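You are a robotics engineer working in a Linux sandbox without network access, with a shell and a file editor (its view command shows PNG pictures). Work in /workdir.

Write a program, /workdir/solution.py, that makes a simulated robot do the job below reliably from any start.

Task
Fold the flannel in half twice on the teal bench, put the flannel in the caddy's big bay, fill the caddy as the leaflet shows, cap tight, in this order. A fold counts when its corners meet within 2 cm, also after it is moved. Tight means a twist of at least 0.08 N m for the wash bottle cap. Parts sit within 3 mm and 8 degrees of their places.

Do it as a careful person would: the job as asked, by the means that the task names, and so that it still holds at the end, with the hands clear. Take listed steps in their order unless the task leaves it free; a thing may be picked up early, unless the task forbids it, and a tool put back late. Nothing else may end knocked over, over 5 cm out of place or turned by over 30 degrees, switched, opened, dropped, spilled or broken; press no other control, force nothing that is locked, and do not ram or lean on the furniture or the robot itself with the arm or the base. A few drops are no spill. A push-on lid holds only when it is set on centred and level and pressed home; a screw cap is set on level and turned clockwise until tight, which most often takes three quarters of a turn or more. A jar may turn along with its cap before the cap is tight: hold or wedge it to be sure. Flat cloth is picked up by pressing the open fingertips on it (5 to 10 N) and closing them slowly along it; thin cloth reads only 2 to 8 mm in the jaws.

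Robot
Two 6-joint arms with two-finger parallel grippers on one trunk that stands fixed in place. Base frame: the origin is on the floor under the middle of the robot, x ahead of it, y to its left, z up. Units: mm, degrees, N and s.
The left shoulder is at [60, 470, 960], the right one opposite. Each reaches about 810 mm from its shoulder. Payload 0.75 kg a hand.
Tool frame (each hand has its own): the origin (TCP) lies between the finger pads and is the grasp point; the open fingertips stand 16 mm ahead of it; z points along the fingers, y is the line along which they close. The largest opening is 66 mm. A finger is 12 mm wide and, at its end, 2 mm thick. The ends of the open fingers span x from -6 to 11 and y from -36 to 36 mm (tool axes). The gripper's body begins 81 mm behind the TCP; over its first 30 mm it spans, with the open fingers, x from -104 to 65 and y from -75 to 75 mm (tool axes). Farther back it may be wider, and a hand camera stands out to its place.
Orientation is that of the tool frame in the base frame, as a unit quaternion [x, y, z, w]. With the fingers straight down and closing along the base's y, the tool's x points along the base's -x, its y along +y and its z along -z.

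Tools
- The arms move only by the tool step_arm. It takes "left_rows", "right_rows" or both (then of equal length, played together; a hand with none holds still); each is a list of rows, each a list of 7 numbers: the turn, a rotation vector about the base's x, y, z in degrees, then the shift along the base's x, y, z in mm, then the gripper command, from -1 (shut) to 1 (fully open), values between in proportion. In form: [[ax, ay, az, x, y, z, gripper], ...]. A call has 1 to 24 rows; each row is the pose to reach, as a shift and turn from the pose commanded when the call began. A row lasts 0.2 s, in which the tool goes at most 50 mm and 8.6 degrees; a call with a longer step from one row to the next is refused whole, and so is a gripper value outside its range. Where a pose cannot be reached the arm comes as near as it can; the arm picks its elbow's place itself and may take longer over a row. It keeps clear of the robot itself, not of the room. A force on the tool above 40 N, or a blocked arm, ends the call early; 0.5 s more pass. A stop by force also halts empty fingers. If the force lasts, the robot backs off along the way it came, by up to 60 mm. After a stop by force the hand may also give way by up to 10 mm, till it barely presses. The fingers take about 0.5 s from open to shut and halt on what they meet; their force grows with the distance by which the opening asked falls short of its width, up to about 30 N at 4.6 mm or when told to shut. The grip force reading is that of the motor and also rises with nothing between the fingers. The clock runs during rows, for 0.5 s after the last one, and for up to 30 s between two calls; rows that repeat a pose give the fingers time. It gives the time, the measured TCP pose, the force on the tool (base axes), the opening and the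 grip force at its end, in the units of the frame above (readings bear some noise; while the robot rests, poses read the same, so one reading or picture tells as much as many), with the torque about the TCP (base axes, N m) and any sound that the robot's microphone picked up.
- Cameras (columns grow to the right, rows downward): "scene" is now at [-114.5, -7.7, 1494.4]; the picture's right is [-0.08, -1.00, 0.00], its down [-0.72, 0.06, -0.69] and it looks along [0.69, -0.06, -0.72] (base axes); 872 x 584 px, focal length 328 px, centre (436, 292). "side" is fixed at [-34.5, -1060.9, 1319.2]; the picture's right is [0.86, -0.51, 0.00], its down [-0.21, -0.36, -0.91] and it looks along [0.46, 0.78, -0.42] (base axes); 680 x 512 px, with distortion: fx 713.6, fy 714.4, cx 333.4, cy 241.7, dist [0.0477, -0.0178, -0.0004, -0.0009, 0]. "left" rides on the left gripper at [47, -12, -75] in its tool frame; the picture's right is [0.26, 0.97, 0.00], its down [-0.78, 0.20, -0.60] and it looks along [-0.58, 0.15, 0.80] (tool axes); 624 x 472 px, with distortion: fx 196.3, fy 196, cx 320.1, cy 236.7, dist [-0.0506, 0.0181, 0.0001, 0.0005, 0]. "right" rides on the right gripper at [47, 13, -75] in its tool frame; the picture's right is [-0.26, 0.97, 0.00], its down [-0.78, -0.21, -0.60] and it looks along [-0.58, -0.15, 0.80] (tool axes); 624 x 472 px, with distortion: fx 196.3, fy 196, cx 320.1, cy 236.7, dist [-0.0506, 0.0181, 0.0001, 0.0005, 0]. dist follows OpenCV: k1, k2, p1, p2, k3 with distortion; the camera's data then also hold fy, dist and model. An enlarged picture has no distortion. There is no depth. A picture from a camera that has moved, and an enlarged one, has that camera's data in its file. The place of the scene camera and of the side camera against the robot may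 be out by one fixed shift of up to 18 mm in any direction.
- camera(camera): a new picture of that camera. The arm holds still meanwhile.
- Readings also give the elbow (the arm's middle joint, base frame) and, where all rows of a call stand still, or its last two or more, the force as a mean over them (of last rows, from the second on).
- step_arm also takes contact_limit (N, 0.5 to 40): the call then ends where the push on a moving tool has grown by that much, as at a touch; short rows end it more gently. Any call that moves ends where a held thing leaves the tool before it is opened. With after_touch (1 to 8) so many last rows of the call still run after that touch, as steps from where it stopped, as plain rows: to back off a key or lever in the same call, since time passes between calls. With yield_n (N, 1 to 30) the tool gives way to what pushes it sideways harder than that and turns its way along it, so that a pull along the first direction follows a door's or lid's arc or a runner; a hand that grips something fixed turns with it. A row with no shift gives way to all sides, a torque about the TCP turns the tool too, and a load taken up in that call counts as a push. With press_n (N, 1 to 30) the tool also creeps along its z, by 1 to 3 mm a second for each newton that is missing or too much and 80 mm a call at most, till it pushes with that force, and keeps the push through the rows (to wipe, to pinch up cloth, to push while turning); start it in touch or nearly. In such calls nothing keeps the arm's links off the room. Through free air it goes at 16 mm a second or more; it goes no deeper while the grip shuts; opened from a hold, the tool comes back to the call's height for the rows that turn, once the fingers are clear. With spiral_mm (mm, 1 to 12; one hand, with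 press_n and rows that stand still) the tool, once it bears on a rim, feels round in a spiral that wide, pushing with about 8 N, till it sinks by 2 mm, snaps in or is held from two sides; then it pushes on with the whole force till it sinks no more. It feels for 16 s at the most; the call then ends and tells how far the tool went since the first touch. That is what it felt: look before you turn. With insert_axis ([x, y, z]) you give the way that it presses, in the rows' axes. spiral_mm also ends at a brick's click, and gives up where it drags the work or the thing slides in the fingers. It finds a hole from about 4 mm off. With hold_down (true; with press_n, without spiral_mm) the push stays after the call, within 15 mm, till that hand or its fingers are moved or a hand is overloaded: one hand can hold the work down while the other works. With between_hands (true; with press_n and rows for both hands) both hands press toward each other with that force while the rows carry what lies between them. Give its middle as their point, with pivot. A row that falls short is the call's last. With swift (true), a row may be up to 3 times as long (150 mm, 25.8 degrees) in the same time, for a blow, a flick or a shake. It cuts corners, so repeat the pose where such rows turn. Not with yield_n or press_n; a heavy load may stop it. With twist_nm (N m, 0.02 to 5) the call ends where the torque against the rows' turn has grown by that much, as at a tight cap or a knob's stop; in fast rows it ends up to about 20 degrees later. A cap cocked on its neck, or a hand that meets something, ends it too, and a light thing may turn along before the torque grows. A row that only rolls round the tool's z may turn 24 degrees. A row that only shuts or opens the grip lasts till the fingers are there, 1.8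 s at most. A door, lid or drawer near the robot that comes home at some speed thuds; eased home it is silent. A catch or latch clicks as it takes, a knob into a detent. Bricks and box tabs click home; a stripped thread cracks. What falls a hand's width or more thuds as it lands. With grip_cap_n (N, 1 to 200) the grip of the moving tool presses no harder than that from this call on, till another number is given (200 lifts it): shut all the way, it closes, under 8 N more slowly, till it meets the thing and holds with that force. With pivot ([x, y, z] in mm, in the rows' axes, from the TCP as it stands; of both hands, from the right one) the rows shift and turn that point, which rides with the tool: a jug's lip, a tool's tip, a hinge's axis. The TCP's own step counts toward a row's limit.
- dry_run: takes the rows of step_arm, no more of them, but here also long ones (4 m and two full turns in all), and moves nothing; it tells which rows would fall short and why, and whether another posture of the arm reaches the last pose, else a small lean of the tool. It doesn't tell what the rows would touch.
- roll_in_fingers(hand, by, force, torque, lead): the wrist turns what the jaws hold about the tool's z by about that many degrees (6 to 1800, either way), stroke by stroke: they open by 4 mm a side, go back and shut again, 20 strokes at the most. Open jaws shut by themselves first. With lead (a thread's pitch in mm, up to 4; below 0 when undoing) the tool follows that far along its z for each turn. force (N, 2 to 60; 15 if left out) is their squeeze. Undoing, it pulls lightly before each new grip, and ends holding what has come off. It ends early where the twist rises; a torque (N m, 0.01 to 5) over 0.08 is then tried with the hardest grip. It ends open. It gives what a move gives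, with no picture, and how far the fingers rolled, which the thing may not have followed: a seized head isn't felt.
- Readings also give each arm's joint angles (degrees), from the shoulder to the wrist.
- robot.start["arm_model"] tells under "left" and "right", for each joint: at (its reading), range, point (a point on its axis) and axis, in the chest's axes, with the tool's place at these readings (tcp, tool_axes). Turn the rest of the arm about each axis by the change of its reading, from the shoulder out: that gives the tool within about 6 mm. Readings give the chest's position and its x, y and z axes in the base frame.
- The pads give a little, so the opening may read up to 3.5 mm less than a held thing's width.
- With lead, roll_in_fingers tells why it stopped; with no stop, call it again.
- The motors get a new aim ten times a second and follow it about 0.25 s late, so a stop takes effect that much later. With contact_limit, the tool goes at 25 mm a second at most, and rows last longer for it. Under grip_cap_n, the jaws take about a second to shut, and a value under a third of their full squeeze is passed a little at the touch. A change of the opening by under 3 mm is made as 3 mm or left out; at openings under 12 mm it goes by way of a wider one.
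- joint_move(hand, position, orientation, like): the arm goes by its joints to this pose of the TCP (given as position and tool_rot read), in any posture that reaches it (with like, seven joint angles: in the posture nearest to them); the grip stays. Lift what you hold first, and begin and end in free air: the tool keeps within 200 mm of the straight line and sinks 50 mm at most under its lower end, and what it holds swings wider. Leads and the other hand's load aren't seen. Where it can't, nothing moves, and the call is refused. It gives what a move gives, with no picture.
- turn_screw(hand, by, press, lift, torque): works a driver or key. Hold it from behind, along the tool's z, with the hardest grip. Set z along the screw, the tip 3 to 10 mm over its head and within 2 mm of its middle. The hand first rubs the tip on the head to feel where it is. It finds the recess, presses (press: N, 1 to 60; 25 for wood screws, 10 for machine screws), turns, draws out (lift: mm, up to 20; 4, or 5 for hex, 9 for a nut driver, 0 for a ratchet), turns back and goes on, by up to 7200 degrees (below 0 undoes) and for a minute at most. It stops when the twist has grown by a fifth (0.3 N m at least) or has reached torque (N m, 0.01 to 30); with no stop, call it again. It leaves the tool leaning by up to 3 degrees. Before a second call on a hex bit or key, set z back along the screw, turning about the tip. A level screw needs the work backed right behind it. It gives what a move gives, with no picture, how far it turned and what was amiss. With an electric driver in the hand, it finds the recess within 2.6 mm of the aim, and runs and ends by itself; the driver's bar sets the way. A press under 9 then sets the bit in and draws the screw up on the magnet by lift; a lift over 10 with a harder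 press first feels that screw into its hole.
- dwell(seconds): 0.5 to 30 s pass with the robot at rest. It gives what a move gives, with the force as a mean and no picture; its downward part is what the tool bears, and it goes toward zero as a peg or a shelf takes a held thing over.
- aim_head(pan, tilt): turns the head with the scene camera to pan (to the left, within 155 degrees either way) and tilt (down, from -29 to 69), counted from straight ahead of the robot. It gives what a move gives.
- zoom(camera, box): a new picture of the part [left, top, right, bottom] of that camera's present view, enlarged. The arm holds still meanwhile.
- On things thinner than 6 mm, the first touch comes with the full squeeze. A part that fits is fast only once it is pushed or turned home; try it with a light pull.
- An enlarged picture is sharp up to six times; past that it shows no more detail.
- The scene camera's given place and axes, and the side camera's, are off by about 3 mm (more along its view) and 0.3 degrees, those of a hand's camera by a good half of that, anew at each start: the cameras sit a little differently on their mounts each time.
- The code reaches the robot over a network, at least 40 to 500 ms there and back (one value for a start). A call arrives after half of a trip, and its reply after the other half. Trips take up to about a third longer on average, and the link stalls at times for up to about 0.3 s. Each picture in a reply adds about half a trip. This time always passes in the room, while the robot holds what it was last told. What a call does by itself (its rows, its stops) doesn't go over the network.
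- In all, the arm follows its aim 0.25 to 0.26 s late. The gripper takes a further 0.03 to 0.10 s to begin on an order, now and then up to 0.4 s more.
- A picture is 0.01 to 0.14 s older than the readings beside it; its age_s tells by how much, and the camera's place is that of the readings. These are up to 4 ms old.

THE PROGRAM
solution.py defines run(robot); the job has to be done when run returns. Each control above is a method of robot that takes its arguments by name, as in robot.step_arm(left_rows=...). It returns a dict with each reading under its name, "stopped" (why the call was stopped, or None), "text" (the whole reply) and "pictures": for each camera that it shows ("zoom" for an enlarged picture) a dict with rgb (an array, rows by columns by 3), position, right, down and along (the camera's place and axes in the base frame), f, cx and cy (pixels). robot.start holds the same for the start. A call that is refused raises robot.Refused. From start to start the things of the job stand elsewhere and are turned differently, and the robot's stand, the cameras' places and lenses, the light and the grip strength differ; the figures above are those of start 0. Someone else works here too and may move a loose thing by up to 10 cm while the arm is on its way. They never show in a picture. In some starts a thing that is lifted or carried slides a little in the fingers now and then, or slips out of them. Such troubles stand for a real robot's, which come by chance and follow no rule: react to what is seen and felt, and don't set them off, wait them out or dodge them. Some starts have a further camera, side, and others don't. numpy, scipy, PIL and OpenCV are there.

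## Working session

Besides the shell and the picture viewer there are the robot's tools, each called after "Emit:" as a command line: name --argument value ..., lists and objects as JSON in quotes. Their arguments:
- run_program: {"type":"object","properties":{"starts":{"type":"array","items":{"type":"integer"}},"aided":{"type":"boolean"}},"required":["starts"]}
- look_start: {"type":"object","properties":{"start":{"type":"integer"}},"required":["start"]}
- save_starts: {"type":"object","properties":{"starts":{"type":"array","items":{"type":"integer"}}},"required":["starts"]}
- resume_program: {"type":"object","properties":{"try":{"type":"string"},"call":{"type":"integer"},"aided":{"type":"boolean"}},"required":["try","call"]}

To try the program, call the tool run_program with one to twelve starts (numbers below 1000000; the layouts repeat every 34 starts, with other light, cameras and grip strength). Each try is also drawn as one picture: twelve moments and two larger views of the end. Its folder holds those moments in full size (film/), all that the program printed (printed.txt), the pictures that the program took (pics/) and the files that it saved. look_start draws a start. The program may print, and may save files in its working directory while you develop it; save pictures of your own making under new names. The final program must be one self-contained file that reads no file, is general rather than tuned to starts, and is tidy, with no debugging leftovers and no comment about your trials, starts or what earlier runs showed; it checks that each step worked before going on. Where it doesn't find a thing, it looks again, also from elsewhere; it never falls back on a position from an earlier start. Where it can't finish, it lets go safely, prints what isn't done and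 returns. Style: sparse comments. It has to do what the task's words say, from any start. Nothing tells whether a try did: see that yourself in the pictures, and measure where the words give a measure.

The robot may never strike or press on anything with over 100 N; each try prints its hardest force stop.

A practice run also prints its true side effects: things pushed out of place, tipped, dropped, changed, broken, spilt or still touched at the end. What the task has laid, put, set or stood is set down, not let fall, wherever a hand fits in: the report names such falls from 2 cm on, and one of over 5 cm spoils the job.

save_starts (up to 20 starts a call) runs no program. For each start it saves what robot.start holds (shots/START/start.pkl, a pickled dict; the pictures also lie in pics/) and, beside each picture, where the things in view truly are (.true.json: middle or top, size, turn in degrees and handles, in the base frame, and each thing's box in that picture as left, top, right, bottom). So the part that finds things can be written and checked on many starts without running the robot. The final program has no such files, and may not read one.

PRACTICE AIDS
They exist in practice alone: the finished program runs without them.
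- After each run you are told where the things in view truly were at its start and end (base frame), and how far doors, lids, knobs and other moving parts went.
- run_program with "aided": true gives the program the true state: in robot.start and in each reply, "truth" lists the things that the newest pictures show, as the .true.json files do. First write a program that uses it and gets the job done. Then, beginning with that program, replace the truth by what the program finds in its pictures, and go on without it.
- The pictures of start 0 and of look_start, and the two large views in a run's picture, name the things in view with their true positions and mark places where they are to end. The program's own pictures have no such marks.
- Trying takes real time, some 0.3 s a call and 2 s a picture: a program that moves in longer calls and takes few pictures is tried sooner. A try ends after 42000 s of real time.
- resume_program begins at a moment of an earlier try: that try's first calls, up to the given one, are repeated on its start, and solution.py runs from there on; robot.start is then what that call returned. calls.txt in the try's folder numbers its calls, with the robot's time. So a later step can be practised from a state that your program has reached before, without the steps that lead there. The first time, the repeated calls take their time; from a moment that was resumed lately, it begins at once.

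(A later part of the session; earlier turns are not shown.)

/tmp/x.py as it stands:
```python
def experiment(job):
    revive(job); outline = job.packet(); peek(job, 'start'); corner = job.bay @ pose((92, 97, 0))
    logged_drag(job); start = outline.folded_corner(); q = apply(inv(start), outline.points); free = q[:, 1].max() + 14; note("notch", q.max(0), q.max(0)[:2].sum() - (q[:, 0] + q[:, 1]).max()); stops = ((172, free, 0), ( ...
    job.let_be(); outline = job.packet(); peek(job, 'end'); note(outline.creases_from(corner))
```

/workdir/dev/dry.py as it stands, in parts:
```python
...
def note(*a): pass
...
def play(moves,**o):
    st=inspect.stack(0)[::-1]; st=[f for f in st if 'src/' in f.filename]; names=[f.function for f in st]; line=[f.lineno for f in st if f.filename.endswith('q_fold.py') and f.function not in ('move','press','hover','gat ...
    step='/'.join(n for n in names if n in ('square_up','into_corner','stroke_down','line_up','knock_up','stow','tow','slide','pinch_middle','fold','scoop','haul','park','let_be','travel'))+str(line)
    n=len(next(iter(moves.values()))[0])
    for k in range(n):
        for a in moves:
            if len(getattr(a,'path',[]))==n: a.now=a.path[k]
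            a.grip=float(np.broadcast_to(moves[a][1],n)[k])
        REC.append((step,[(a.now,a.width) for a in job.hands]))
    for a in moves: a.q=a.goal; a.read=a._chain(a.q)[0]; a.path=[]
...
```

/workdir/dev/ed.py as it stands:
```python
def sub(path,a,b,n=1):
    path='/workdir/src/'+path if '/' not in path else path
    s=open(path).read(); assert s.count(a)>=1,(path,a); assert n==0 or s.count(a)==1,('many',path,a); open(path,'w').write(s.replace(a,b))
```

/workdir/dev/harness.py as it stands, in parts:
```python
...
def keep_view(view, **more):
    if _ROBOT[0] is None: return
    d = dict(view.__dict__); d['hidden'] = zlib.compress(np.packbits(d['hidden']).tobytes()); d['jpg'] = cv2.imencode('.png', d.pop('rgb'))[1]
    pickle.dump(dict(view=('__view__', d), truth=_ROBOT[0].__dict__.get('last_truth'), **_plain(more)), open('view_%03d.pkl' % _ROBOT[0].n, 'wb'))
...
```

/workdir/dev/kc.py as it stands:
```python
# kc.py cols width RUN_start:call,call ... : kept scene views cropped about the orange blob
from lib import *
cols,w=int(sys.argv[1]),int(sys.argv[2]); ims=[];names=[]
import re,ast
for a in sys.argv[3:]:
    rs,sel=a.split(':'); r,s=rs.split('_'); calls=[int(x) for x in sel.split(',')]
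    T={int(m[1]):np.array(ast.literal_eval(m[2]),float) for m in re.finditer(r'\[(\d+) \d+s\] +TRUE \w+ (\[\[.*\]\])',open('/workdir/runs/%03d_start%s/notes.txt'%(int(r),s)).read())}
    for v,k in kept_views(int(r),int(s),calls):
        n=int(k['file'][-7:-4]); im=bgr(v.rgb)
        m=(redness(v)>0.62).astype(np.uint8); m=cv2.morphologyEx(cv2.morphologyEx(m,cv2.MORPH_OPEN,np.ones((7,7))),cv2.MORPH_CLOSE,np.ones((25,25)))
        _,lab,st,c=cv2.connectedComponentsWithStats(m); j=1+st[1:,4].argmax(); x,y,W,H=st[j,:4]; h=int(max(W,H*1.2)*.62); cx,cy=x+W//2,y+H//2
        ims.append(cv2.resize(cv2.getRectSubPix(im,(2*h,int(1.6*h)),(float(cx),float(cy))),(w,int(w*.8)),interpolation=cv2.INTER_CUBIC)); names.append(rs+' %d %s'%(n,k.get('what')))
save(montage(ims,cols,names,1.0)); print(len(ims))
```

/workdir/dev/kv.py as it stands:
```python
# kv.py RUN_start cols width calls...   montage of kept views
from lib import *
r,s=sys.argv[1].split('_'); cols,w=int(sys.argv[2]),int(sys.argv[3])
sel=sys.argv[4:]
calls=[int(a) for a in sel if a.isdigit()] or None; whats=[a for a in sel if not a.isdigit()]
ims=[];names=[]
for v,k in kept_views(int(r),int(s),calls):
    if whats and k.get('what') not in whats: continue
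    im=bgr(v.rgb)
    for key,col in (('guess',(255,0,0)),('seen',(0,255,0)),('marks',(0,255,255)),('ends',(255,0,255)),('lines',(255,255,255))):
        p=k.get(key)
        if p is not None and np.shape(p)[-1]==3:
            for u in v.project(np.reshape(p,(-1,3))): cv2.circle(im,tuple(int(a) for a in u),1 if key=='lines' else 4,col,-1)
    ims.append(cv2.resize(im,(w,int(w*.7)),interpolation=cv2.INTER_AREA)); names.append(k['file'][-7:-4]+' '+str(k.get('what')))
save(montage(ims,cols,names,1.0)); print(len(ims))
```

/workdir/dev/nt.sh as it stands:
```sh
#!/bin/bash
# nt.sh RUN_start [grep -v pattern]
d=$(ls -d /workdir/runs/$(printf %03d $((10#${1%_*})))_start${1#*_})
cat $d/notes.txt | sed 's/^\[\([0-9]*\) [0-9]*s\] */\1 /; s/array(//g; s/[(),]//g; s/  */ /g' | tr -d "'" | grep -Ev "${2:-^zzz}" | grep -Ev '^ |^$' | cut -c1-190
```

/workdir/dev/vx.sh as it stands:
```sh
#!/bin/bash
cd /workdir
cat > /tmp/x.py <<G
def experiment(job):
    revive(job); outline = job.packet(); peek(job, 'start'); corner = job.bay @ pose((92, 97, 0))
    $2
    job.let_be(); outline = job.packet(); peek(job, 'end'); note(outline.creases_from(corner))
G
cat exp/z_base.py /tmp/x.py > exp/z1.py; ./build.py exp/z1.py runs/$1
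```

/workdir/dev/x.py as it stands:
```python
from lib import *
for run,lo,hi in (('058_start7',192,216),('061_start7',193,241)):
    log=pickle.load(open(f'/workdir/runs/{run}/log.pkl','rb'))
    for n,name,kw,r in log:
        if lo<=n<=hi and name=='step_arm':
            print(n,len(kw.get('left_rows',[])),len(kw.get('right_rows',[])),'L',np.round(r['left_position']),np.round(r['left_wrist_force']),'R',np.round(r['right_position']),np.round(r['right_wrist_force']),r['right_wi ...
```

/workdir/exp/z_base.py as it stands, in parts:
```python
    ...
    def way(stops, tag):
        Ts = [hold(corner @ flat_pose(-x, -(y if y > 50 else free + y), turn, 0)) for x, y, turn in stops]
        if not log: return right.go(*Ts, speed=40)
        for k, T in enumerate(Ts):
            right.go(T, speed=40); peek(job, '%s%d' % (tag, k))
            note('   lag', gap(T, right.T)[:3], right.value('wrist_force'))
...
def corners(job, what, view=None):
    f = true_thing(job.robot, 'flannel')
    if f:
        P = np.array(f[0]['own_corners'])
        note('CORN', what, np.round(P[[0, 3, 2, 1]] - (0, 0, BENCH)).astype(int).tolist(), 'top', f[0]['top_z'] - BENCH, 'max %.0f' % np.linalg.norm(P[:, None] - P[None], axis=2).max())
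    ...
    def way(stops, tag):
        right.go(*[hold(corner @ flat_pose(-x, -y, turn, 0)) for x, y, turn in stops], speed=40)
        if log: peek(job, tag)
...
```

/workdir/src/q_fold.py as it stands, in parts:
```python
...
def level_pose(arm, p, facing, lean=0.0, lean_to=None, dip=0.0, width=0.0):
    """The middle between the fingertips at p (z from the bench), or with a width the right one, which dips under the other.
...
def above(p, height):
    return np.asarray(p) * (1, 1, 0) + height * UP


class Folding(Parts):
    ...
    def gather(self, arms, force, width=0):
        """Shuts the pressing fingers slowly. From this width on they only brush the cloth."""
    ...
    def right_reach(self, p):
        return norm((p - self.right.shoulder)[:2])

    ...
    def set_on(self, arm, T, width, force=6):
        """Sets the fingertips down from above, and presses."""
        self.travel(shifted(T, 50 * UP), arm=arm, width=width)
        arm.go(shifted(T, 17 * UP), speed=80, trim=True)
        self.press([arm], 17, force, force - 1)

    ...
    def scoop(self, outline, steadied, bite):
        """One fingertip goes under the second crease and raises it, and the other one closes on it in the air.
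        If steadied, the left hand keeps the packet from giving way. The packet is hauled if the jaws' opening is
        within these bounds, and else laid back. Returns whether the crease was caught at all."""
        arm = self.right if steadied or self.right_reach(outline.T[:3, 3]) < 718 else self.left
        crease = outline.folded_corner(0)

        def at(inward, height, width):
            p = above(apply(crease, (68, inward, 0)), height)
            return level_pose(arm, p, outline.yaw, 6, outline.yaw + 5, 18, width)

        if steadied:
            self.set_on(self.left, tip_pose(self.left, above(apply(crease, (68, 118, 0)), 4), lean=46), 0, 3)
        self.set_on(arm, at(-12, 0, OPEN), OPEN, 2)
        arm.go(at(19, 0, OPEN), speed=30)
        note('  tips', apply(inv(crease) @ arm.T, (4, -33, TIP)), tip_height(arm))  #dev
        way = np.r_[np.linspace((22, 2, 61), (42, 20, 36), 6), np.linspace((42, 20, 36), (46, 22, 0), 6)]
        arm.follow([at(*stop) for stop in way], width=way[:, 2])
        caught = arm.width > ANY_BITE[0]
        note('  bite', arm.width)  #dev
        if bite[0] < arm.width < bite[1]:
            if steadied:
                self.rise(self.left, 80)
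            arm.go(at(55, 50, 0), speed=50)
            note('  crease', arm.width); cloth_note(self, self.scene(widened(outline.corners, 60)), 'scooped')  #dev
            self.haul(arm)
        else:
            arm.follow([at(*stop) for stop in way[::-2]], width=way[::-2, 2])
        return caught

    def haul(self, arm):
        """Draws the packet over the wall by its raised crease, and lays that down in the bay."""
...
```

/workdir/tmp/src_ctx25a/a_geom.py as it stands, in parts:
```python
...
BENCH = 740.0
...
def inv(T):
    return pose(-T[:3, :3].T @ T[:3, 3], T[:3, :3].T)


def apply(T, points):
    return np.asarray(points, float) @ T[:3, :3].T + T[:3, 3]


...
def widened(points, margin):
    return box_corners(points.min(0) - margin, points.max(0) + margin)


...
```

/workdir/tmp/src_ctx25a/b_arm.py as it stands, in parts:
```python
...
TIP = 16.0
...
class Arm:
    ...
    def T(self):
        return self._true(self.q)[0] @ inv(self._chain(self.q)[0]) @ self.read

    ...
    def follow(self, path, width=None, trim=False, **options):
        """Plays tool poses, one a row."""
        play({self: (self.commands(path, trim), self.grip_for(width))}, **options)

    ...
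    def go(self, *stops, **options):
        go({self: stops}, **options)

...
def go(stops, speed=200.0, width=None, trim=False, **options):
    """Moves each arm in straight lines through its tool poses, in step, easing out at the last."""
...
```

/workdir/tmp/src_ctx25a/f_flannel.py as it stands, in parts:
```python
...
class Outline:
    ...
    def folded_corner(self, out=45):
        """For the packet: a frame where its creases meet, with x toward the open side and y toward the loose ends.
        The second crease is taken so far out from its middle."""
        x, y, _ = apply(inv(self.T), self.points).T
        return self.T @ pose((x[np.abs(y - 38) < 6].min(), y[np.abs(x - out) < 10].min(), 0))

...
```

```bash
cd /workdir/dev && ./nt.sh 212_2054 'zzz' | awk '$1>=184 && $1<=566' | grep -E 'tips|bite|TRUE packet|beside' | sed 's/AB.*max/max/' | head -40; python3 kc.py 5 320 212_2054:184,194,204,222,232,249,268,306,335,555
```

```text
184 TRUE packet [[386 122 1] [372 146 4] [373 147 2] [378 133 1]] top 23.00 max 28
184 CHECKPOINT beside
188 tips [70. 8.92 -0.11] -0.65
189 bite 8.50
194 TRUE packet [[384 129 1] [368 153 4] [370 154 2] [375 140 1]] top 22.00 max 29
194 CHECKPOINT beside+
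198 tips [71.08 9.65 -0.2 ] -0.75
199 bite 8.50
204 TRUE packet [[374 145 1] [358 170 4] [360 170 2] [366 156 1]] top 22.00 max 30
222 TRUE packet [[388 128 1] [374 150 3] [375 151 2] [382 136 1]] top 20.00 max 26
222 CHECKPOINT beside++
226 tips [69.23 15.46 0.69] 0.11
227 bite 0.00
232 TRUE packet [[377 157 1] [363 180 3] [365 180 2] [371 166 1]] top 21.00 max 27
249 TRUE packet [[391 129 1] [377 150 3] [378 150 2] [385 135 1]] top 21.00 max 25
249 CHECKPOINT beside+++
257 tips [70.6 14.2 1.27] 0.69
258 bite 0.00
268 TRUE packet [[408 127 1] [397 148 4] [398 148 3] [402 135 1]] top 21.00 max 24
268 CHECKPOINT beside++++
276 tips [70.07 15.65 1.79] 1.23
277 bite 0.00
287 TRUE packet [[419 137 1] [414 159 4] [414 159 2] [414 145 1]] top 21.00 max 23
288 TRUE packet [[419 137 1] [414 159 4] [414 159 2] [414 145 1]] top 21.00 max 23
306 TRUE packet [[396 130 1] [383 151 4] [384 150 3] [387 136 1]] top 21.00 max 25
306 CHECKPOINT beside+++++
310 tips [69.71 16.51 1.19] 0.63
311 bite 0.00
316 TRUE packet [[388 155 1] [376 176 4] [377 176 3] [380 162 1]] top 21.00 max 24
335 TRUE packet [[392 131 1] [379 151 4] [379 151 3] [384 137 1]] top 21.00 max 24
335 CHECKPOINT beside++++++
343 tips [71.03 13.84 1.15] 0.58
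344 bite 0.00
354 TRUE packet [[389 150 1] [380 171 5] [380 171 3] [381 156 1]] top 21.00 max 23
371 TRUE packet [[392 132 1] [381 152 4] [382 152 3] [384 138 1]] top 21.00 max 23
371 CHECKPOINT beside+++++++
379 tips [68.95 15.38 1.07] 0.49
380 bite 0.00
390 TRUE packet [[399 148 1] [391 170 4] [392 171 2] [390 155 1]] top 22.00 max 24
411 TRUE packet [[394 130 1] [383 151 4] [384 151 2] [384 135 1]] top 22.00 max 24
10
```

View /workdir/tmp/a.png

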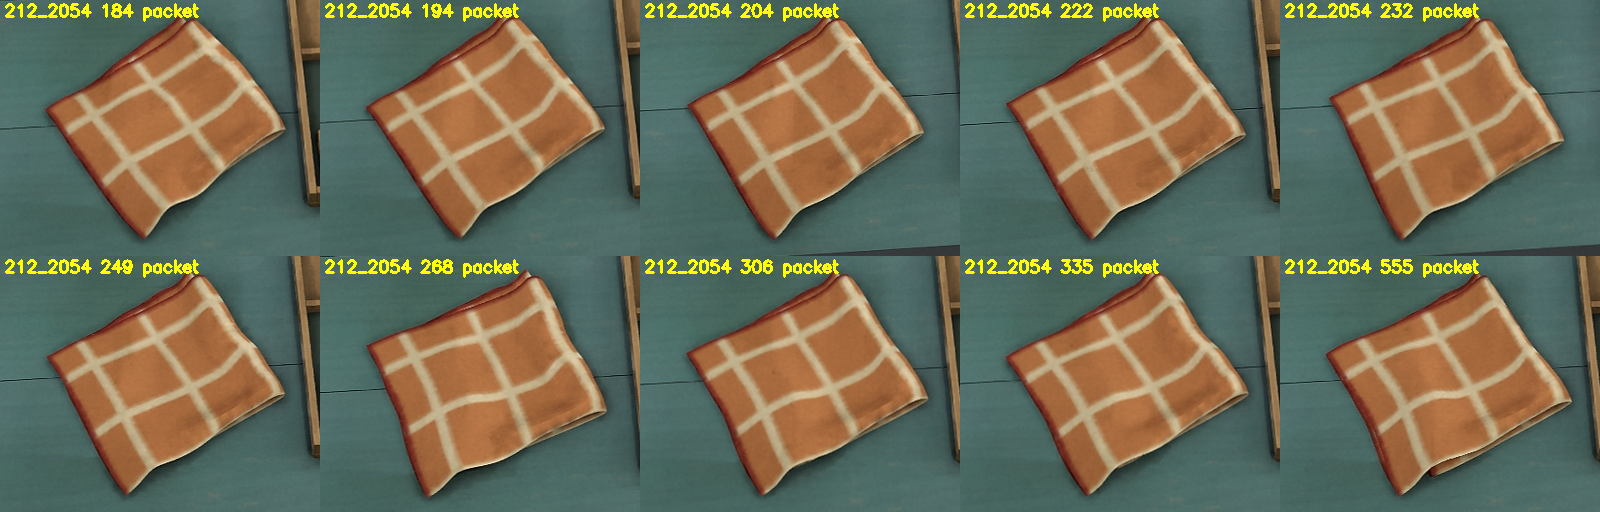

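```bash
cd /workdir/dev && for r in 193 194 195 196 197 198 199; do d=$(ls -d ../runs/${r}_*); echo "== $d"; grep -A3 "^def experiment" $d/solution.py | tail -n 3 | cut -c1-260; ./nt.sh ${r}_${d##*start} 'settle|follow|press|^[0-9]* packet' | grep -E 'CORN|TRUE|pinch|crease' | sed 's/AB.*max/max/' | tail -n 9; done
```

```text
== ../runs/193_start1025
    revive(job)
    outline = job.packet(); corners(job, 'start')
    arm = job.left if job.right_reach(outline.T[:3, 3]) > 718 else job.right
35 TRUE packet [[478 119 1] [468 138 5] [469 138 4] [476 123 2]] top 23.00 max 22
35 CORN start [[478 125 1] [476 129 2] [469 144 4] [468 144 5]] top 23.00 max 22
40 CORN on [[479 126 1] [475 130 3] [469 145 4] [468 144 5]] top 23.00 max 22
43 CORN in [[474 145 1] [470 150 2] [464 165 4] [463 164 5]] top 22.00 max 23
46 CORN up [[473 147 1] [469 152 2] [463 167 4] [462 166 5]] top 22.00 max 23
50 CORN held [[473 147 1] [469 152 2] [463 167 4] [462 166 5]] top 22.00 max 23
50 crease 0.00
== ../runs/194_start1025
    revive(job)
    outline = job.packet(); corners(job, 'start')
    arm = job.left if job.right_reach(outline.T[:3, 3]) > 718 else job.right
35 TRUE packet [[478 119 1] [468 138 5] [469 138 4] [476 123 2]] top 23.00 max 22
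35 CORN start [[478 125 1] [476 129 2] [469 144 4] [468 144 5]] top 23.00 max 22
40 CORN on [[478 125 1] [476 130 2] [469 144 4] [468 144 5]] top 23.00 max 22
43 CORN in [[471 144 1] [467 149 2] [461 164 4] [460 164 5]] top 23.00 max 23
46 CORN up [[471 147 1] [466 152 2] [461 167 4] [460 166 5]] top 23.00 max 23
50 CORN held [[471 147 1] [466 152 2] [461 167 4] [460 166 5]] top 23.00 max 23
50 crease 0.00
== ../runs/195_start1025
    revive(job)
    outline = job.packet(); corners(job, 'start')
    arm = job.left if job.right_reach(outline.T[:3, 3]) > 718 else job.right
35 CORN start [[478 125 1] [476 129 2] [469 144 4] [468 144 5]] top 23.00 max 22
40 CORN on [[479 126 1] [475 131 3] [468 145 4] [467 145 5]] top 23.00 max 23
44 CORN shut [[479 131 1] [474 135 2] [466 150 4] [474 137 5]] top 29.00 max 23
44 pinch 2.00
47 CORN held [[479 131 1] [473 135 1] [466 150 4] [476 138 5]] top 66.00 max 23
47 crease 2.00
49 TRUE hauled [[647 2 1] [664 -26 4] [641 24 4] [643 8 1]] top 91.00 max 55
51 TRUE hauled [[665 -89 9] [674 -121 12] [656 -74 32] [659 -85 12]] top 52.00 max 54
56 TRUE packet [[665 -89 9] [674 -120 13] [656 -75 32] [659 -85 12]] top 40.00 max 52
== ../runs/196_start1025
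    revive(job)
    outline = job.packet(); corners(job, 'start')
    arm = job.left if job.right_reach(outline.T[:3, 3]) > 718 else job.right
35 TRUE packet [[478 119 1] [468 138 5] [469 138 4] [476 123 2]] top 23.00 max 22
35 CORN start [[478 125 1] [476 129 2] [469 144 4] [468 144 5]] top 23.00 max 22
44 CORN on [[479 125 1] [476 129 2] [469 144 3] [468 143 5]] top 23.00 max 22
47 CORN in [[480 127 1] [475 131 1] [468 145 3] [466 145 5]] top 26.00 max 23
50 CORN up [[480 127 1] [475 130 1] [468 145 3] [467 144 4]] top 35.00 max 22
55 CORN held [[480 126 1] [476 130 1] [469 145 3] [468 144 5]] top 22.00 max 22
55 crease 0.00
== ../runs/197_start1025
    revive(job)
    outline = job.packet(); corners(job, 'start')
    arm = job.left if job.right_reach(outline.T[:3, 3]) > 718 else job.right
35 TRUE packet [[478 119 1] [468 138 5] [469 138 4] [476 123 2]] top 23.00 max 22
35 CORN start [[478 125 1] [476 129 2] [469 144 4] [468 144 5]] top 23.00 max 22
40 CORN on [[478 126 1] [475 131 3] [468 145 4] [468 145 5]] top 23.00 max 22
43 CORN in [[467 138 1] [461 142 1] [454 156 4] [453 156 5]] top 21.00 max 23
46 CORN up [[457 146 1] [452 150 1] [444 164 3] [443 163 5]] top 32.00 max 22
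50 CORN held [[457 146 1] [452 150 1] [444 164 3] [443 163 5]] top 23.00 max 22
50 crease 0.00
== ../runs/198_start1025
    revive(job)
    outline = job.packet(); corners(job, 'start')
    arm = job.left if job.right_reach(outline.T[:3, 3]) > 718 else job.right
35 TRUE packet [[478 119 1] [468 138 5] [469 138 4] [476 123 2]] top 23.00 max 22
35 CORN start [[478 125 1] [476 129 2] [469 144 4] [468 144 5]] top 23.00 max 22
43 CORN held [[457 145 1] [452 149 1] [444 163 3] [443 163 5]] top 23.00 max 23
43 crease 0.00
== ../runs/199_start1025
    revive(job)
    outline = job.packet(); corners(job, 'start')
    arm = job.left if job.right_reach(outline.T[:3, 3]) > 718 else job.right
35 TRUE packet [[478 119 1] [468 138 5] [469 138 4] [476 123 2]] top 23.00 max 22
35 CORN start [[478 125 1] [476 129 2] [469 144 4] [468 144 5]] top 23.00 max 22
48 CORN held [[480 125 1] [476 128 1] [470 143 3] [469 138 5]] top 69.00 max 21
48 crease 7.90
51 TRUE hauled [[672 -39 1] [667 -39 7] [672 -32 2] [673 -47 6]] top 96.00 max 16
53 TRUE hauled [[659 -116 9] [656 -119 14] [661 -111 12] [660 -126 11]] top 43.00 max 15
63 TRUE packet [[660 -121 9] [660 -120 14] [661 -114 12] [661 -131 11]] top 37.00 max 17
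```

```bash
cd /workdir && cat >> exp/z_base.py <<'EOF'
def tent(job, outline, along=68, way=((-8, 0, 44), (0, 2, 28), (8, 7, 0)), dip=12, haul=True):
    arm = job.left if job.right_reach(outline.T[:3, 3]) > 718 else job.right
    crease = outline.folded_corner(0)
    def at(inward, height, width, dip=dip):
        p = above(apply(crease, (along, inward, 0)), height)
        return level_pose(arm, p, outline.yaw, 6, outline.yaw + 5, dip, width)
    def look(what):
        c = above(apply(crease, (along, 25, 0)), BENCH + 10)
        keep_view(arm.look(widened(c[None], 55)), what=what + ' hand'); corners(job, what)
        note('   tips', [apply(inv(crease) @ arm.T, (4, s * arm.width / 2, TIP)) for s in (-1, 1)])
    job.set_on(arm, at(*way[0]), way[0][2], 2); look('on')
    w = np.concatenate([np.linspace(a, b, 5)[1:] for a, b in zip(way, way[1:])])
    arm.follow([at(*stop) for stop in w], width=w[:, 2]); look('shut')
    note('  pinch', arm.width)
    arm.go(at(25, 25, 0), at(50, 50, 0, 18), speed=50); look('held')
    note('  crease', arm.width)
    if haul and arm.width > 1.2: job.haul(arm)
EOF
dev/vx.sh '212_start2054/ck_beside++.pkl' 'tent(job, outline)'
```

```text
resume at call 222
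2521 lines
```

Emit:
resume_program --try "212_start2054" --call 222 --aided true

```text
start 2054: the program ran to its end; ended at 503 s after 23 calls; force stops 0; side effects: none; picture: runs/214_start2054/film.png
truly, at the start (base frame, mm): flannel middle [460.0, 183.0, 741.0], its own corners [[254.0, 264.0, 741.0], [375.0, -12.0, 741.0], [655.0, 105.0, 744.0], [534.0, 381.0, 743.0]], 100% lying open; teal bench top [570.0, -20.0, 740.0], turned -90.0 degrees; caddy's big bay top [501.0, -170.0, 748.0], turned -90.0 degrees; velvet record brush middle [311.0, -475.0, 758.0], turned -177.0 degrees; record wash bottle middle [419.0, -541.0, 780.0], turned 42.0 degrees; record weight middle [484.0, -365.0, 758.0], turned -95.0 degrees; spindle adapter middle [546.0, -468.0, 749.0], turned 155.0 degrees; spindle adapter middle [284.0, -338.0, 749.0], turned -162.0 degrees; stylus brush middle [744.0, -344.0, 760.0], turned -31.0 degrees; wash bottle cap middle [660.0, -367.0, 749.0], turned 115.0 degrees; brush stand middle [545.0, -335.0, 749.0], turned 180.0 degrees; record care caddy middle [435.0, -170.0, 761.0], turned -90.0 degrees
truly, at the end (base frame, mm): flannel middle [502.0, -155.0, 754.0], its own corners [[568.0, -86.0, 749.0], [580.0, -113.0, 751.0], [559.0, -67.0, 773.0], [564.0, -77.0, 751.0]], 28% lying open; teal bench top [570.0, -20.0, 740.0], turned -90.0 degrees; caddy's big bay top [501.0, -170.0, 748.0], turned -90.0 degrees; velvet record brush middle [311.0, -475.0, 758.0], turned -177.0 degrees; record wash bottle middle [419.0, -541.0, 780.0], turned 42.0 degrees; record weight middle [484.0, -365.0, 758.0], turned -95.0 degrees; spindle adapter middle [546.0, -468.0, 749.0], turned 155.0 degrees; spindle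 adapter middle [284.0, -338.0, 749.0], turned -162.0 degrees; stylus brush middle [744.0, -344.0, 760.0], turned -31.0 degrees; wash bottle cap middle [660.0, -367.0, 749.0], turned 115.0 degrees; brush stand middle [545.0, -335.0, 749.0], turned 180.0 degrees; record care caddy middle [435.0, -170.0, 761.0], turned -90.0 degrees
```

```bash
cd /workdir/dev && ./nt.sh 214_2054 'settle|follow|press'; python3 kv.py 214_2054 4 400
```

```text
225 packet [[-259.0 245.0] [-173.0 133.0] [-46.0 201.0] [-133.0 318.0]] [144.89 170.94] 32.81 45.00
225 TRUE packet [[388 128 1] [374 150 3] [375 151 2] [382 136 1]] top 20.00 AB 10 DC 2 max 26
226 PEEK start [[-203 201 -7] [-209 209 -7] [-216 224 -6] [-217 223 -5]] top 12.00 max 26
230 CORN on [[390 128 1] [384 136 1] [377 151 2] [376 150 3]] top 21.00 max 26
230 tips [[65.77 -8.74 2.18] [65.66 33.26 11.38]]
232 CORN shut [[388 132 1] [382 140 1] [374 154 3] [379 143 4]] top 27.00 max 26
232 tips [[68.62 5.97 7.67] [68.62 7.92 8.1 ]]
232 pinch 2.00
234 CORN held [[388 132 1] [382 140 1] [375 154 3] [382 144 4]] top 63.00 max 26
234 tips [[68.78 48.69 52.77] [68.78 50.59 53.4 ]]
234 crease 2.00
237 TRUE hauled [[545 7 1] [566 -15 5] [538 33 3] [541 17 1]] top 87.00 AB 11 DC 56 max 56
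239 TRUE hauled [[566 -87 9] [578 -113 12] [557 -66 33] [562 -77 11]] top 47.00 AB 11 DC 56 max 56
244 packet [[-78.0 79.0] [-69.0 -45.0] [80.0 -71.0] [75.0 103.0]] [157.67 177.8 ] 1.15 45.00
244 TRUE packet [[566 -86 9] [578 -113 11] [557 -67 33] [562 -77 11]] top 45.00 AB 10 DC 55 max 55
245 PEEK end [[-25 -13 1] [-29 -4 3] [-34 6 25] [-13 -40 3]] top 37.00 max 55
245 [168.18 169.91]
245 END wall 72.61 cpu 2.15
9
```

View /workdir/tmp/a.png

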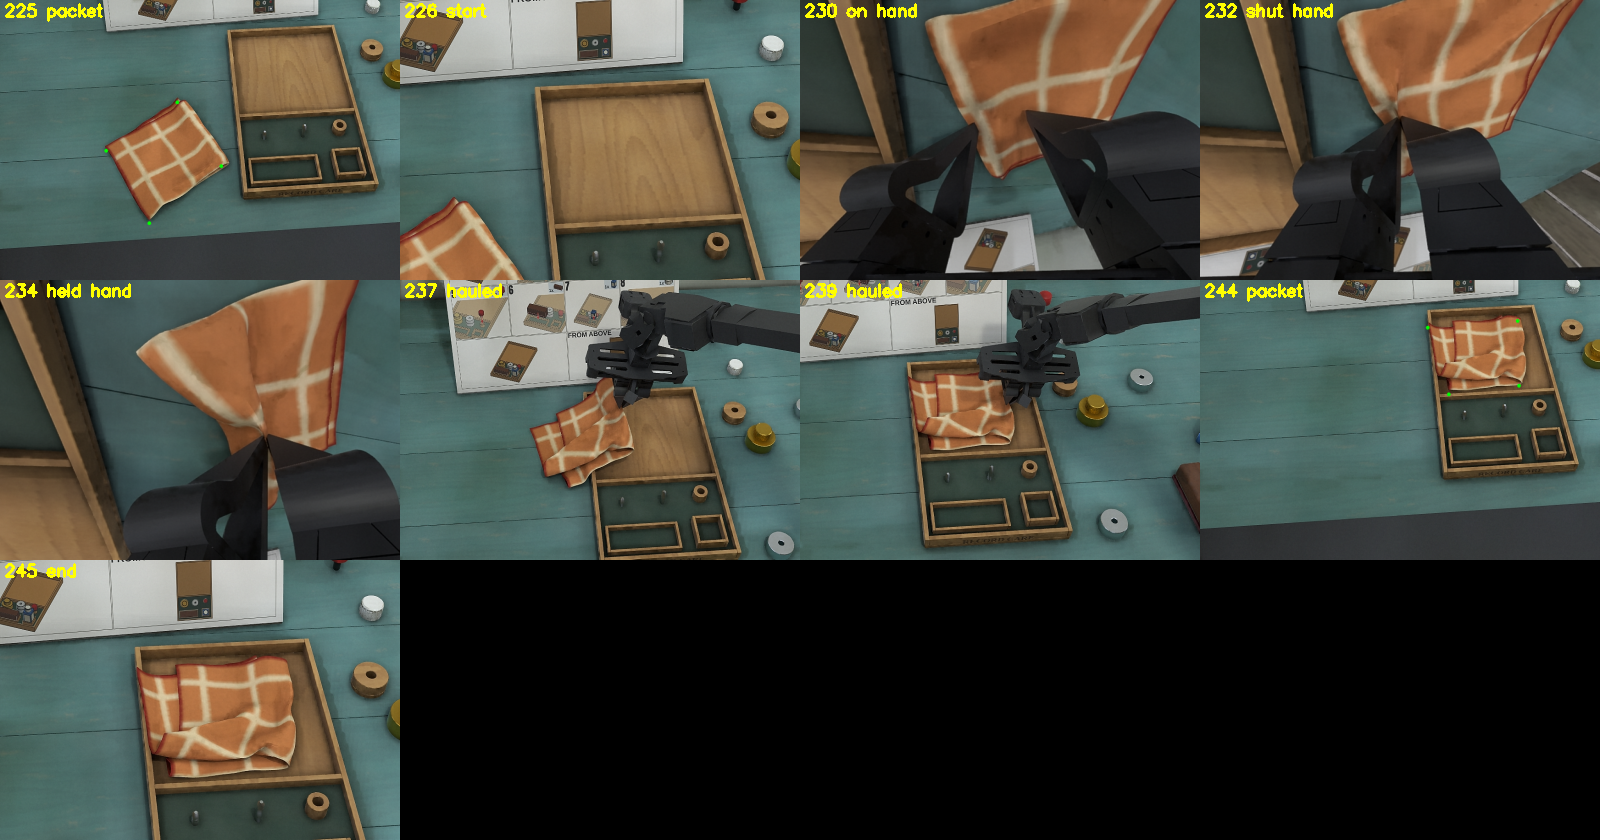

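```bash
cd /workdir/dev && ./nt.sh 212_2054 'zzz' | awk '$1>=249 && $1<=566' | grep -E 'press \[left [^r]*$|bite' | head -30; ./nt.sh 199_1025 | grep -E 'press|tips'; python3 kv.py 196_1025 4 400; grep -n "def scoop2" -A22 ../runs/196_start1025/solution.py | tail -n 14; tail -n 30 ../runs/196_start1025/solution.py | grep -n scoop2
```

```text
252 press [left 1.8 push 3.0 f 1.1 [-2.9 3.1]]
253 press [left 1.4 push 4.9 f 0.7 [-2.9 3.5]]
258 bite 0.00
271 press [left 2.6 push 3.0 f 0.9 [-3.5 3.5]]
272 press [left 2.1 push 5.1 f 0.7 [-4.9 3.5]]
277 bite 0.00
311 bite 0.00
321 press [left 0.9 push 7.4 f 2.3 [-3.8 1.4]]
322 press [left 0.8 push 10.1 f 6.8 [-4.9 2.1]]
338 press [left 2.1 push 3.0 f 0.5 [-3.3 2.3]]
339 press [left 1.6 push 5.5 f -0.7 [-3.8 3.7]]
344 bite 0.00
374 press [left 2.7 push 3.0 f 0.3 [-4.2 2.6]]
375 press [left 1.6 push 5.7 f 0.2 [-3.3 2.7]]
380 bite 0.00
414 press [left 3.0 push 3.0 f 0.6 [-2.9 2.9]]
415 press [left 1.7 push 5.4 f -0.8 [-3.4 2.2]]
420 bite 0.00
451 press [left 2.6 push 3.0 f -0.6 [-2.8 2.8]]
452 press [left 2.2 push 6.0 f -0.3 [-3.7 2.2]]
457 bite 0.00
493 bite 0.00
503 press [left 1.0 push 7.2 f 4.0 [-4.5 2.9]]
519 press [left 2.0 push 3.0 f 0.5 [-3.5 2.5]]
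520 press [left 1.7 push 5.5 f 0.7 [-3.2 3.5]]
525 bite 0.00
558 press [left 3.1 push 3.0 f 0.2 [-3.4 3.1]]
559 press [left 1.9 push 5.8 f -0.3 [-4.2 3.2]]
564 bite 3.80
38 press [left 2.6 push 3.0 f -0.4 [-3.6 2.4]]
39 press [left 1.7 push 6.0 f 2.3 [-4.5 3.4]]
42 press [right -0.0 push 2.0 f 2.7 [-7. -8.6]]
43 tips [69.45 14.79 1.39] 0.33
9
2345-        keep_view(arm.look(widened(c[None], 55)), what=what + ' hand')
2346-        keep_view(job.scene(widened(c[None], 110)), what=what); corners(job, what)
2347-    if pin:
2348-        job.set_on(other, tip_pose(other, above(apply(crease, (along, pin, 0)), 4), lean=35), 0, 3)
2349-    job.set_on(arm, at(-12, 0, OPEN), OPEN, 2); look('on')
2350-    arm.go(at(deep, 0, OPEN), speed=30); look('in')
2351-    note('  tips', apply(inv(crease) @ arm.T, (4, -33, TIP)), tip_height(arm))
2352-    d2 = dip if dip2 is None else dip2
2353-    way = np.linspace((deep + 3, 2, 61, dip), (*ends[0], d2), 6)
2354-    arm.follow([at(*stop) for stop in way], width=way[:, 2]); look('up')
2355-    way = np.linspace((*ends[0], d2), (*ends[1], d2), 6)
2356-    arm.follow([at(*stop) for stop in way], width=way[:, 2])
2357-    if pin: job.rise(other, 80)
2358-    arm.go(at(55, 50, 0, d2), speed=50); look('held')
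28:    if scoop2(job, arm, outline, pin=118, deep=14, ends=((36, 22, 38), (40, 24, 0))):
```

View /workdir/tmp/a.png

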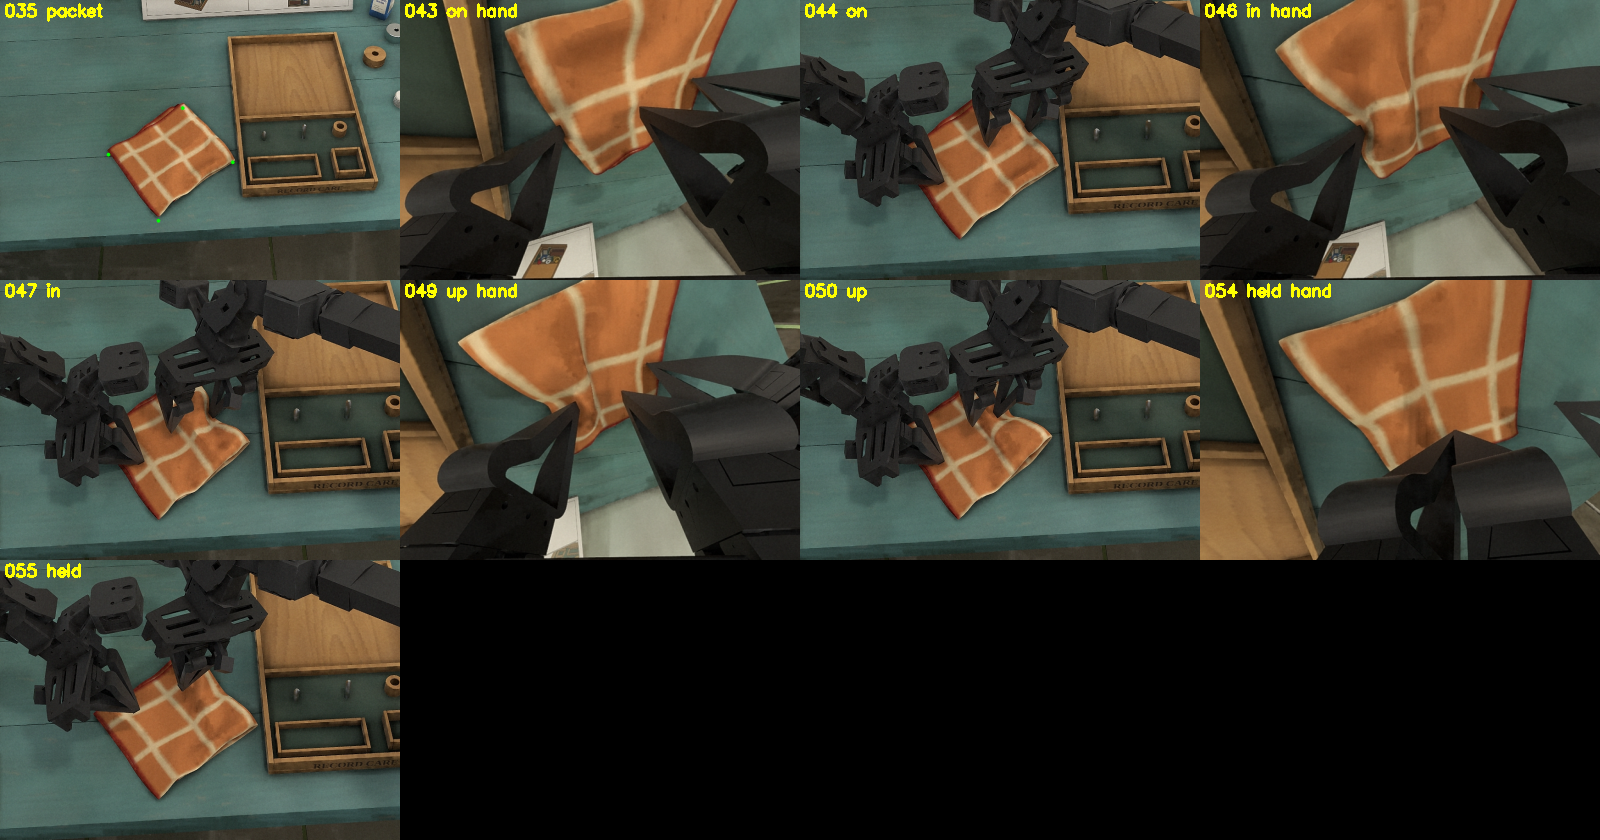

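```bash
cd /workdir/dev && cat > /tmp/e.py <<'EOF'
from ed import sub
sub('q_fold.py', '''above(apply(crease, (68, 118, 0)), 4), lean=46), 0, 3)''', '''above(apply(crease, (68, 118, 0)), 2), lean=46), 0)''')
EOF
python3 - < /tmp/e.py; cd ..; dev/vx.sh '212_start2054/ck_beside++.pkl' 'job.scoop(outline, True, ANY_BITE)'
```

```text
resume at call 222
2521 lines
```

Emit:
resume_program --try "212_start2054" --call 222 --aided true

```text
start 2054: the program ran to its end; ended at 516 s after 26 calls; force stops 0; side effects: none; picture: runs/215_start2054/film.png
truly, at the start (base frame, mm): flannel middle [460.0, 183.0, 741.0], its own corners [[254.0, 264.0, 741.0], [375.0, -12.0, 741.0], [655.0, 105.0, 744.0], [534.0, 381.0, 743.0]], 100% lying open; teal bench top [570.0, -20.0, 740.0], turned -90.0 degrees; caddy's big bay top [501.0, -170.0, 748.0], turned -90.0 degrees; velvet record brush middle [311.0, -475.0, 758.0], turned -177.0 degrees; record wash bottle middle [419.0, -541.0, 780.0], turned 42.0 degrees; record weight middle [484.0, -365.0, 758.0], turned -95.0 degrees; spindle adapter middle [546.0, -468.0, 749.0], turned 155.0 degrees; spindle adapter middle [284.0, -338.0, 749.0], turned -162.0 degrees; stylus brush middle [744.0, -344.0, 760.0], turned -31.0 degrees; wash bottle cap middle [660.0, -367.0, 749.0], turned 115.0 degrees; brush stand middle [545.0, -335.0, 749.0], turned 180.0 degrees; record care caddy middle [435.0, -170.0, 761.0], turned -90.0 degrees
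truly, at the end (base frame, mm): flannel middle [366.0, 48.0, 744.0], its own corners [[409.0, 124.0, 741.0], [395.0, 148.0, 744.0], [395.0, 149.0, 742.0], [401.0, 135.0, 741.0]], 28% lying open; teal bench top [570.0, -20.0, 740.0], turned -90.0 degrees; caddy's big bay top [501.0, -170.0, 748.0], turned -90.0 degrees; velvet record brush middle [311.0, -475.0, 758.0], turned -177.0 degrees; record wash bottle middle [419.0, -541.0, 780.0], turned 42.0 degrees; record weight middle [484.0, -365.0, 758.0], turned -95.0 degrees; spindle adapter middle [546.0, -468.0, 749.0], turned 155.0 degrees; spindle adapter middle [284.0, -338.0, 749.0], turned -162.0 degrees; stylus brush middle [744.0, -344.0, 760.0], turned -31.0 degrees; wash bottle cap middle [660.0, -367.0, 749.0], turned 115.0 degrees; brush stand middle [545.0, -335.0, 749.0], turned 180.0 degrees; record care caddy middle [435.0, -170.0, 761.0], turned -90.0 degrees
```

Emit:
resume_program --try "212_start2054" --call 335 --aided true

```text
start 2054: the program ran to its end; ended at 756 s after 24 calls; force stops 0; side effects: none; picture: runs/216_start2054/film.png
truly, at the start (base frame, mm): flannel middle [460.0, 183.0, 741.0], its own corners [[254.0, 264.0, 741.0], [375.0, -12.0, 741.0], [655.0, 105.0, 744.0], [534.0, 381.0, 743.0]], 100% lying open; teal bench top [570.0, -20.0, 740.0], turned -90.0 degrees; caddy's big bay top [501.0, -170.0, 748.0], turned -90.0 degrees; velvet record brush middle [311.0, -475.0, 758.0], turned -177.0 degrees; record wash bottle middle [419.0, -541.0, 780.0], turned 42.0 degrees; record weight middle [484.0, -365.0, 758.0], turned -95.0 degrees; spindle adapter middle [546.0, -468.0, 749.0], turned 155.0 degrees; spindle adapter middle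 [284.0, -338.0, 749.0], turned -162.0 degrees; stylus brush middle [744.0, -344.0, 760.0], turned -31.0 degrees; wash bottle cap middle [660.0, -367.0, 749.0], turned 115.0 degrees; brush stand middle [545.0, -335.0, 749.0], turned 180.0 degrees; record care caddy middle [435.0, -170.0, 761.0], turned -90.0 degrees
truly, at the end (base frame, mm): flannel middle [368.0, 52.0, 745.0], its own corners [[410.0, 130.0, 741.0], [404.0, 151.0, 744.0], [404.0, 150.0, 742.0], [405.0, 137.0, 741.0]], 28% lying open; teal bench top [570.0, -20.0, 740.0], turned -90.0 degrees; caddy's big bay top [501.0, -170.0, 748.0], turned -90.0 degrees; velvet record brush middle [311.0, -475.0, 758.0], turned -177.0 degrees; record wash bottle middle [419.0, -541.0, 780.0], turned 42.0 degrees; record weight middle [484.0, -365.0, 758.0], turned -95.0 degrees; spindle adapter middle [546.0, -468.0, 749.0], turned 155.0 degrees; spindle adapter middle [284.0, -338.0, 749.0], turned -162.0 degrees; stylus brush middle [744.0, -344.0, 760.0], turned -31.0 degrees; wash bottle cap middle [660.0, -367.0, 749.0], turned 115.0 degrees; brush stand middle [545.0, -335.0, 749.0], turned 180.0 degrees; record care caddy middle [435.0, -170.0, 761.0], turned -90.0 degrees
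```

```bash
cd /workdir/dev && ./nt.sh 215_2054 'settle|follow'; ./nt.sh 216_2054 'settle|follow'
```

```text
225 packet [[-259.0 245.0] [-173.0 133.0] [-46.0 201.0] [-133.0 318.0]] [144.89 170.94] 32.81 45.00
225 TRUE packet [[388 128 1] [374 150 3] [375 151 2] [382 136 1]] top 20.00 AB 10 DC 2 max 26
226 PEEK start [[-203 201 -7] [-209 209 -7] [-216 224 -6] [-217 223 -5]] top 12.00 max 26
229 press [left 1.4 push 6.0 f 3.1 [-3.1 3.3]]
230 press [left 1.2 push 8.9 f 3.3 [-4.2 3.5]]
231 press [left 1.2 push 11.6 f 4.7 [-3. 3.4]]
232 press [left 1.2 push 13.3 f 5.9 [-1.9 1.8]]
235 press [right 0.6 push 2.0 f 3.8 [-3.2 -3.5]]
236 tips [69.47 15.67 1.58] 1.02
237 bite 0.00
247 packet [[-245.0 258.0] [-175.0 140.0] [-39.0 190.0] [-114.0 316.0]] [144.55 170.33] 26.03 45.00
247 TRUE packet [[407 124 1] [393 148 4] [393 149 2] [399 135 1]] top 21.00 AB 14 DC 2 max 29
248 PEEK end [[-184 197 -7] [-192 208 -7] [-198 222 -6] [-198 221 -4]] top 13.00 max 29
248 [305.67 -62.78]
248 END wall 88.70 cpu 1.86
225 packet [[-256.0 248.0] [-173.0 134.0] [-43.0 199.0] [-127.0 319.0]] [146.2 166.24] 31.27 45.00
225 TRUE packet [[392 131 1] [379 151 4] [379 151 3] [384 137 1]] top 21.00 AB 10 DC 1 max 24
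226 PEEK start [[-199 204 -7] [-207 210 -7] [-212 224 -5] [-212 224 -4]] top 13.00 max 24
229 press [left 1.3 push 6.0 f 3.0 [-3.1 2.9]]
230 press [left 1.2 push 9.0 f 4.9 [-6.1 3.6]]
233 press [right 1.0 push 2.0 f 3.8 [-2.5 -3.7]]
234 tips [70.12 13.17 1.49] 0.92
235 bite 0.00
245 packet [[-241.0 266.0] [-176.0 144.0] [-40.0 189.0] [-105.0 318.0]] [145.61 164.17] 23.15 45.00
245 TRUE packet [[408 130 1] [402 151 4] [402 150 2] [403 137 1]] top 21.00 AB 9 DC 2 max 22
246 PEEK end [[-183 203 -7] [-188 210 -7] [-189 223 -6] [-189 224 -4]] top 13.00 max 22
246 [313.67 -78.78]
246 END wall 76.50 cpu 2.04
```

```bash
cd /workdir && cat >> exp/z_base.py <<'EOF'
def nip2(job, outline, along=68, out=-8, W=62, dip=2, force=14, ridge=21):
    arm = job.left if job.right_reach(outline.T[:3, 3]) > 718 else job.right
    crease = outline.folded_corner(0)
    def at(inward, height, width, dip=dip):
        p = above(apply(crease, (along, inward, 0)), height)
        return level_pose(arm, p, outline.yaw, 6, outline.yaw + 5, dip, width)
    def look(what):
        c = above(apply(crease, (along, 25, 0)), BENCH + 10)
        keep_view(arm.look(widened(c[None], 55)), what=what + ' hand'); corners(job, what)
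        note('   tips', [apply(inv(crease) @ arm.T, (4, s * arm.width / 2, TIP)) for s in (-1, 1)])
    job.set_on(arm, at(out, 0, W), W, force); look('on')
    job.gather([arm], force, ridge); look('shut')
    note('  pinch', arm.width)
    arm.go(at(35, 25, 0, 10), at(60, 50, 0, 18), speed=50); look('held')
    note('  crease', arm.width)
    if arm.width > 1.2: job.haul(arm)
EOF
dev/vx.sh '212_start2054/ck_beside++.pkl' 'nip2(job, outline)'
```

```text
resume at call 222
2537 lines
```

Emit:
resume_program --try "212_start2054" --call 222 --aided true

```text
start 2054: the program ran to its end; ended at 506 s after 26 calls; force stops 0; side effects: none; picture: runs/217_start2054/film.png
truly, at the start (base frame, mm): flannel middle [460.0, 183.0, 741.0], its own corners [[254.0, 264.0, 741.0], [375.0, -12.0, 741.0], [655.0, 105.0, 744.0], [534.0, 381.0, 743.0]], 100% lying open; teal bench top [570.0, -20.0, 740.0], turned -90.0 degrees; caddy's big bay top [501.0, -170.0, 748.0], turned -90.0 degrees; velvet record brush middle [311.0, -475.0, 758.0], turned -177.0 degrees; record wash bottle middle [419.0, -541.0, 780.0], turned 42.0 degrees; record weight middle [484.0, -365.0, 758.0], turned -95.0 degrees; spindle adapter middle [546.0, -468.0, 749.0], turned 155.0 degrees; spindle adapter middle [284.0, -338.0, 749.0], turned -162.0 degrees; stylus brush middle [744.0, -344.0, 760.0], turned -31.0 degrees; wash bottle cap middle [660.0, -367.0, 749.0], turned 115.0 degrees; brush stand middle [545.0, -335.0, 749.0], turned 180.0 degrees; record care caddy middle [435.0, -170.0, 761.0], turned -90.0 degrees
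truly, at the end (base frame, mm): flannel middle [509.0, -184.0, 754.0], its own corners [[593.0, -122.0, 749.0], [589.0, -136.0, 754.0], [588.0, -125.0, 754.0], [593.0, -143.0, 754.0]], 26% lying open; teal bench top [570.0, -20.0, 740.0], turned -90.0 degrees; caddy's big bay top [501.0, -170.0, 748.0], turned -90.0 degrees; velvet record brush middle [311.0, -475.0, 758.0], turned -177.0 degrees; record wash bottle middle [419.0, -541.0, 780.0], turned 42.0 degrees; record weight middle [484.0, -365.0, 758.0], turned -95.0 degrees; spindle adapter middle [546.0, -468.0, 749.0], turned 155.0 degrees; spindle adapter middle [284.0, -338.0, 749.0], turned -162.0 degrees; stylus brush middle [744.0, -344.0, 760.0], turned -31.0 degrees; wash bottle cap middle [660.0, -367.0, 749.0], turned 115.0 degrees; brush stand middle [545.0, -335.0, 749.0], turned 180.0 degrees; record care caddy middle [435.0, -170.0, 761.0], turned -90.0 degrees
```

```bash
cd /workdir/dev && ./nt.sh 217_2054 'settle|follow'; python3 kv.py 217_2054 5 320
```

```text
225 packet [[-259.0 245.0] [-173.0 133.0] [-46.0 201.0] [-133.0 318.0]] [144.89 170.94] 32.81 45.00
225 TRUE packet [[388 128 1] [374 150 3] [375 151 2] [382 136 1]] top 20.00 AB 10 DC 2 max 26
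226 PEEK start [[-203 201 -7] [-209 209 -7] [-216 224 -6] [-217 223 -5]] top 12.00 max 26
229 press [right 0.4 push 14.0 f 11.7 [-1.8 -2.5]]
230 CORN on [[390 130 1] [384 137 1] [377 152 2] [375 152 3]] top 21.00 max 27
230 tips [[ 66.69 -11.22 1.3 ] [66.99 50.93 3.78]]
232 TRUE gathered [[389 131 1] [378 142 5] [376 151 3] [383 139 1]] top 29.00 AB 10 DC 9 max 24
233 raised [np.float640.7] [1]
235 CORN shut [[392 131 1] [386 137 1] [380 147 3] [383 138 5]] top 35.00 max 20
235 tips [[68.47 16.62 2.55] [68.48 20.21 2.68]]
235 pinch 3.60
237 CORN held [[391 137 1] [384 142 1] [378 153 3] [382 145 6]] top 80.00 max 21
237 tips [[69.15 55.9 50.68] [69.15 59.32 51.81]]
237 crease 3.60
240 TRUE hauled [[600 -45 1] [596 -52 19] [596 -43 8] [601 -57 17]] top 109.00 AB 20 DC 14 max 20
242 TRUE hauled [[591 -121 9] [585 -139 15] [586 -125 14] [591 -143 14]] top 53.00 AB 23 DC 14 max 23
247 packet [[-53.0 69.0] [-64.0 -71.0] [75.0 -90.0] [88.0 48.0]] [152.09 156.8 ] -6.54 45.00
247 TRUE packet [[591 -122 9] [587 -136 14] [586 -125 14] [591 -143 14]] top 36.00 AB 22 DC 11 max 22
248 PEEK end [[0 -49 1] [0 -70 6] [-5 -52 6] [-4 -63 6]] top 28.00 max 22
248 [148.07 193.86]
248 END wall 89.91 cpu 1.93
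10
```

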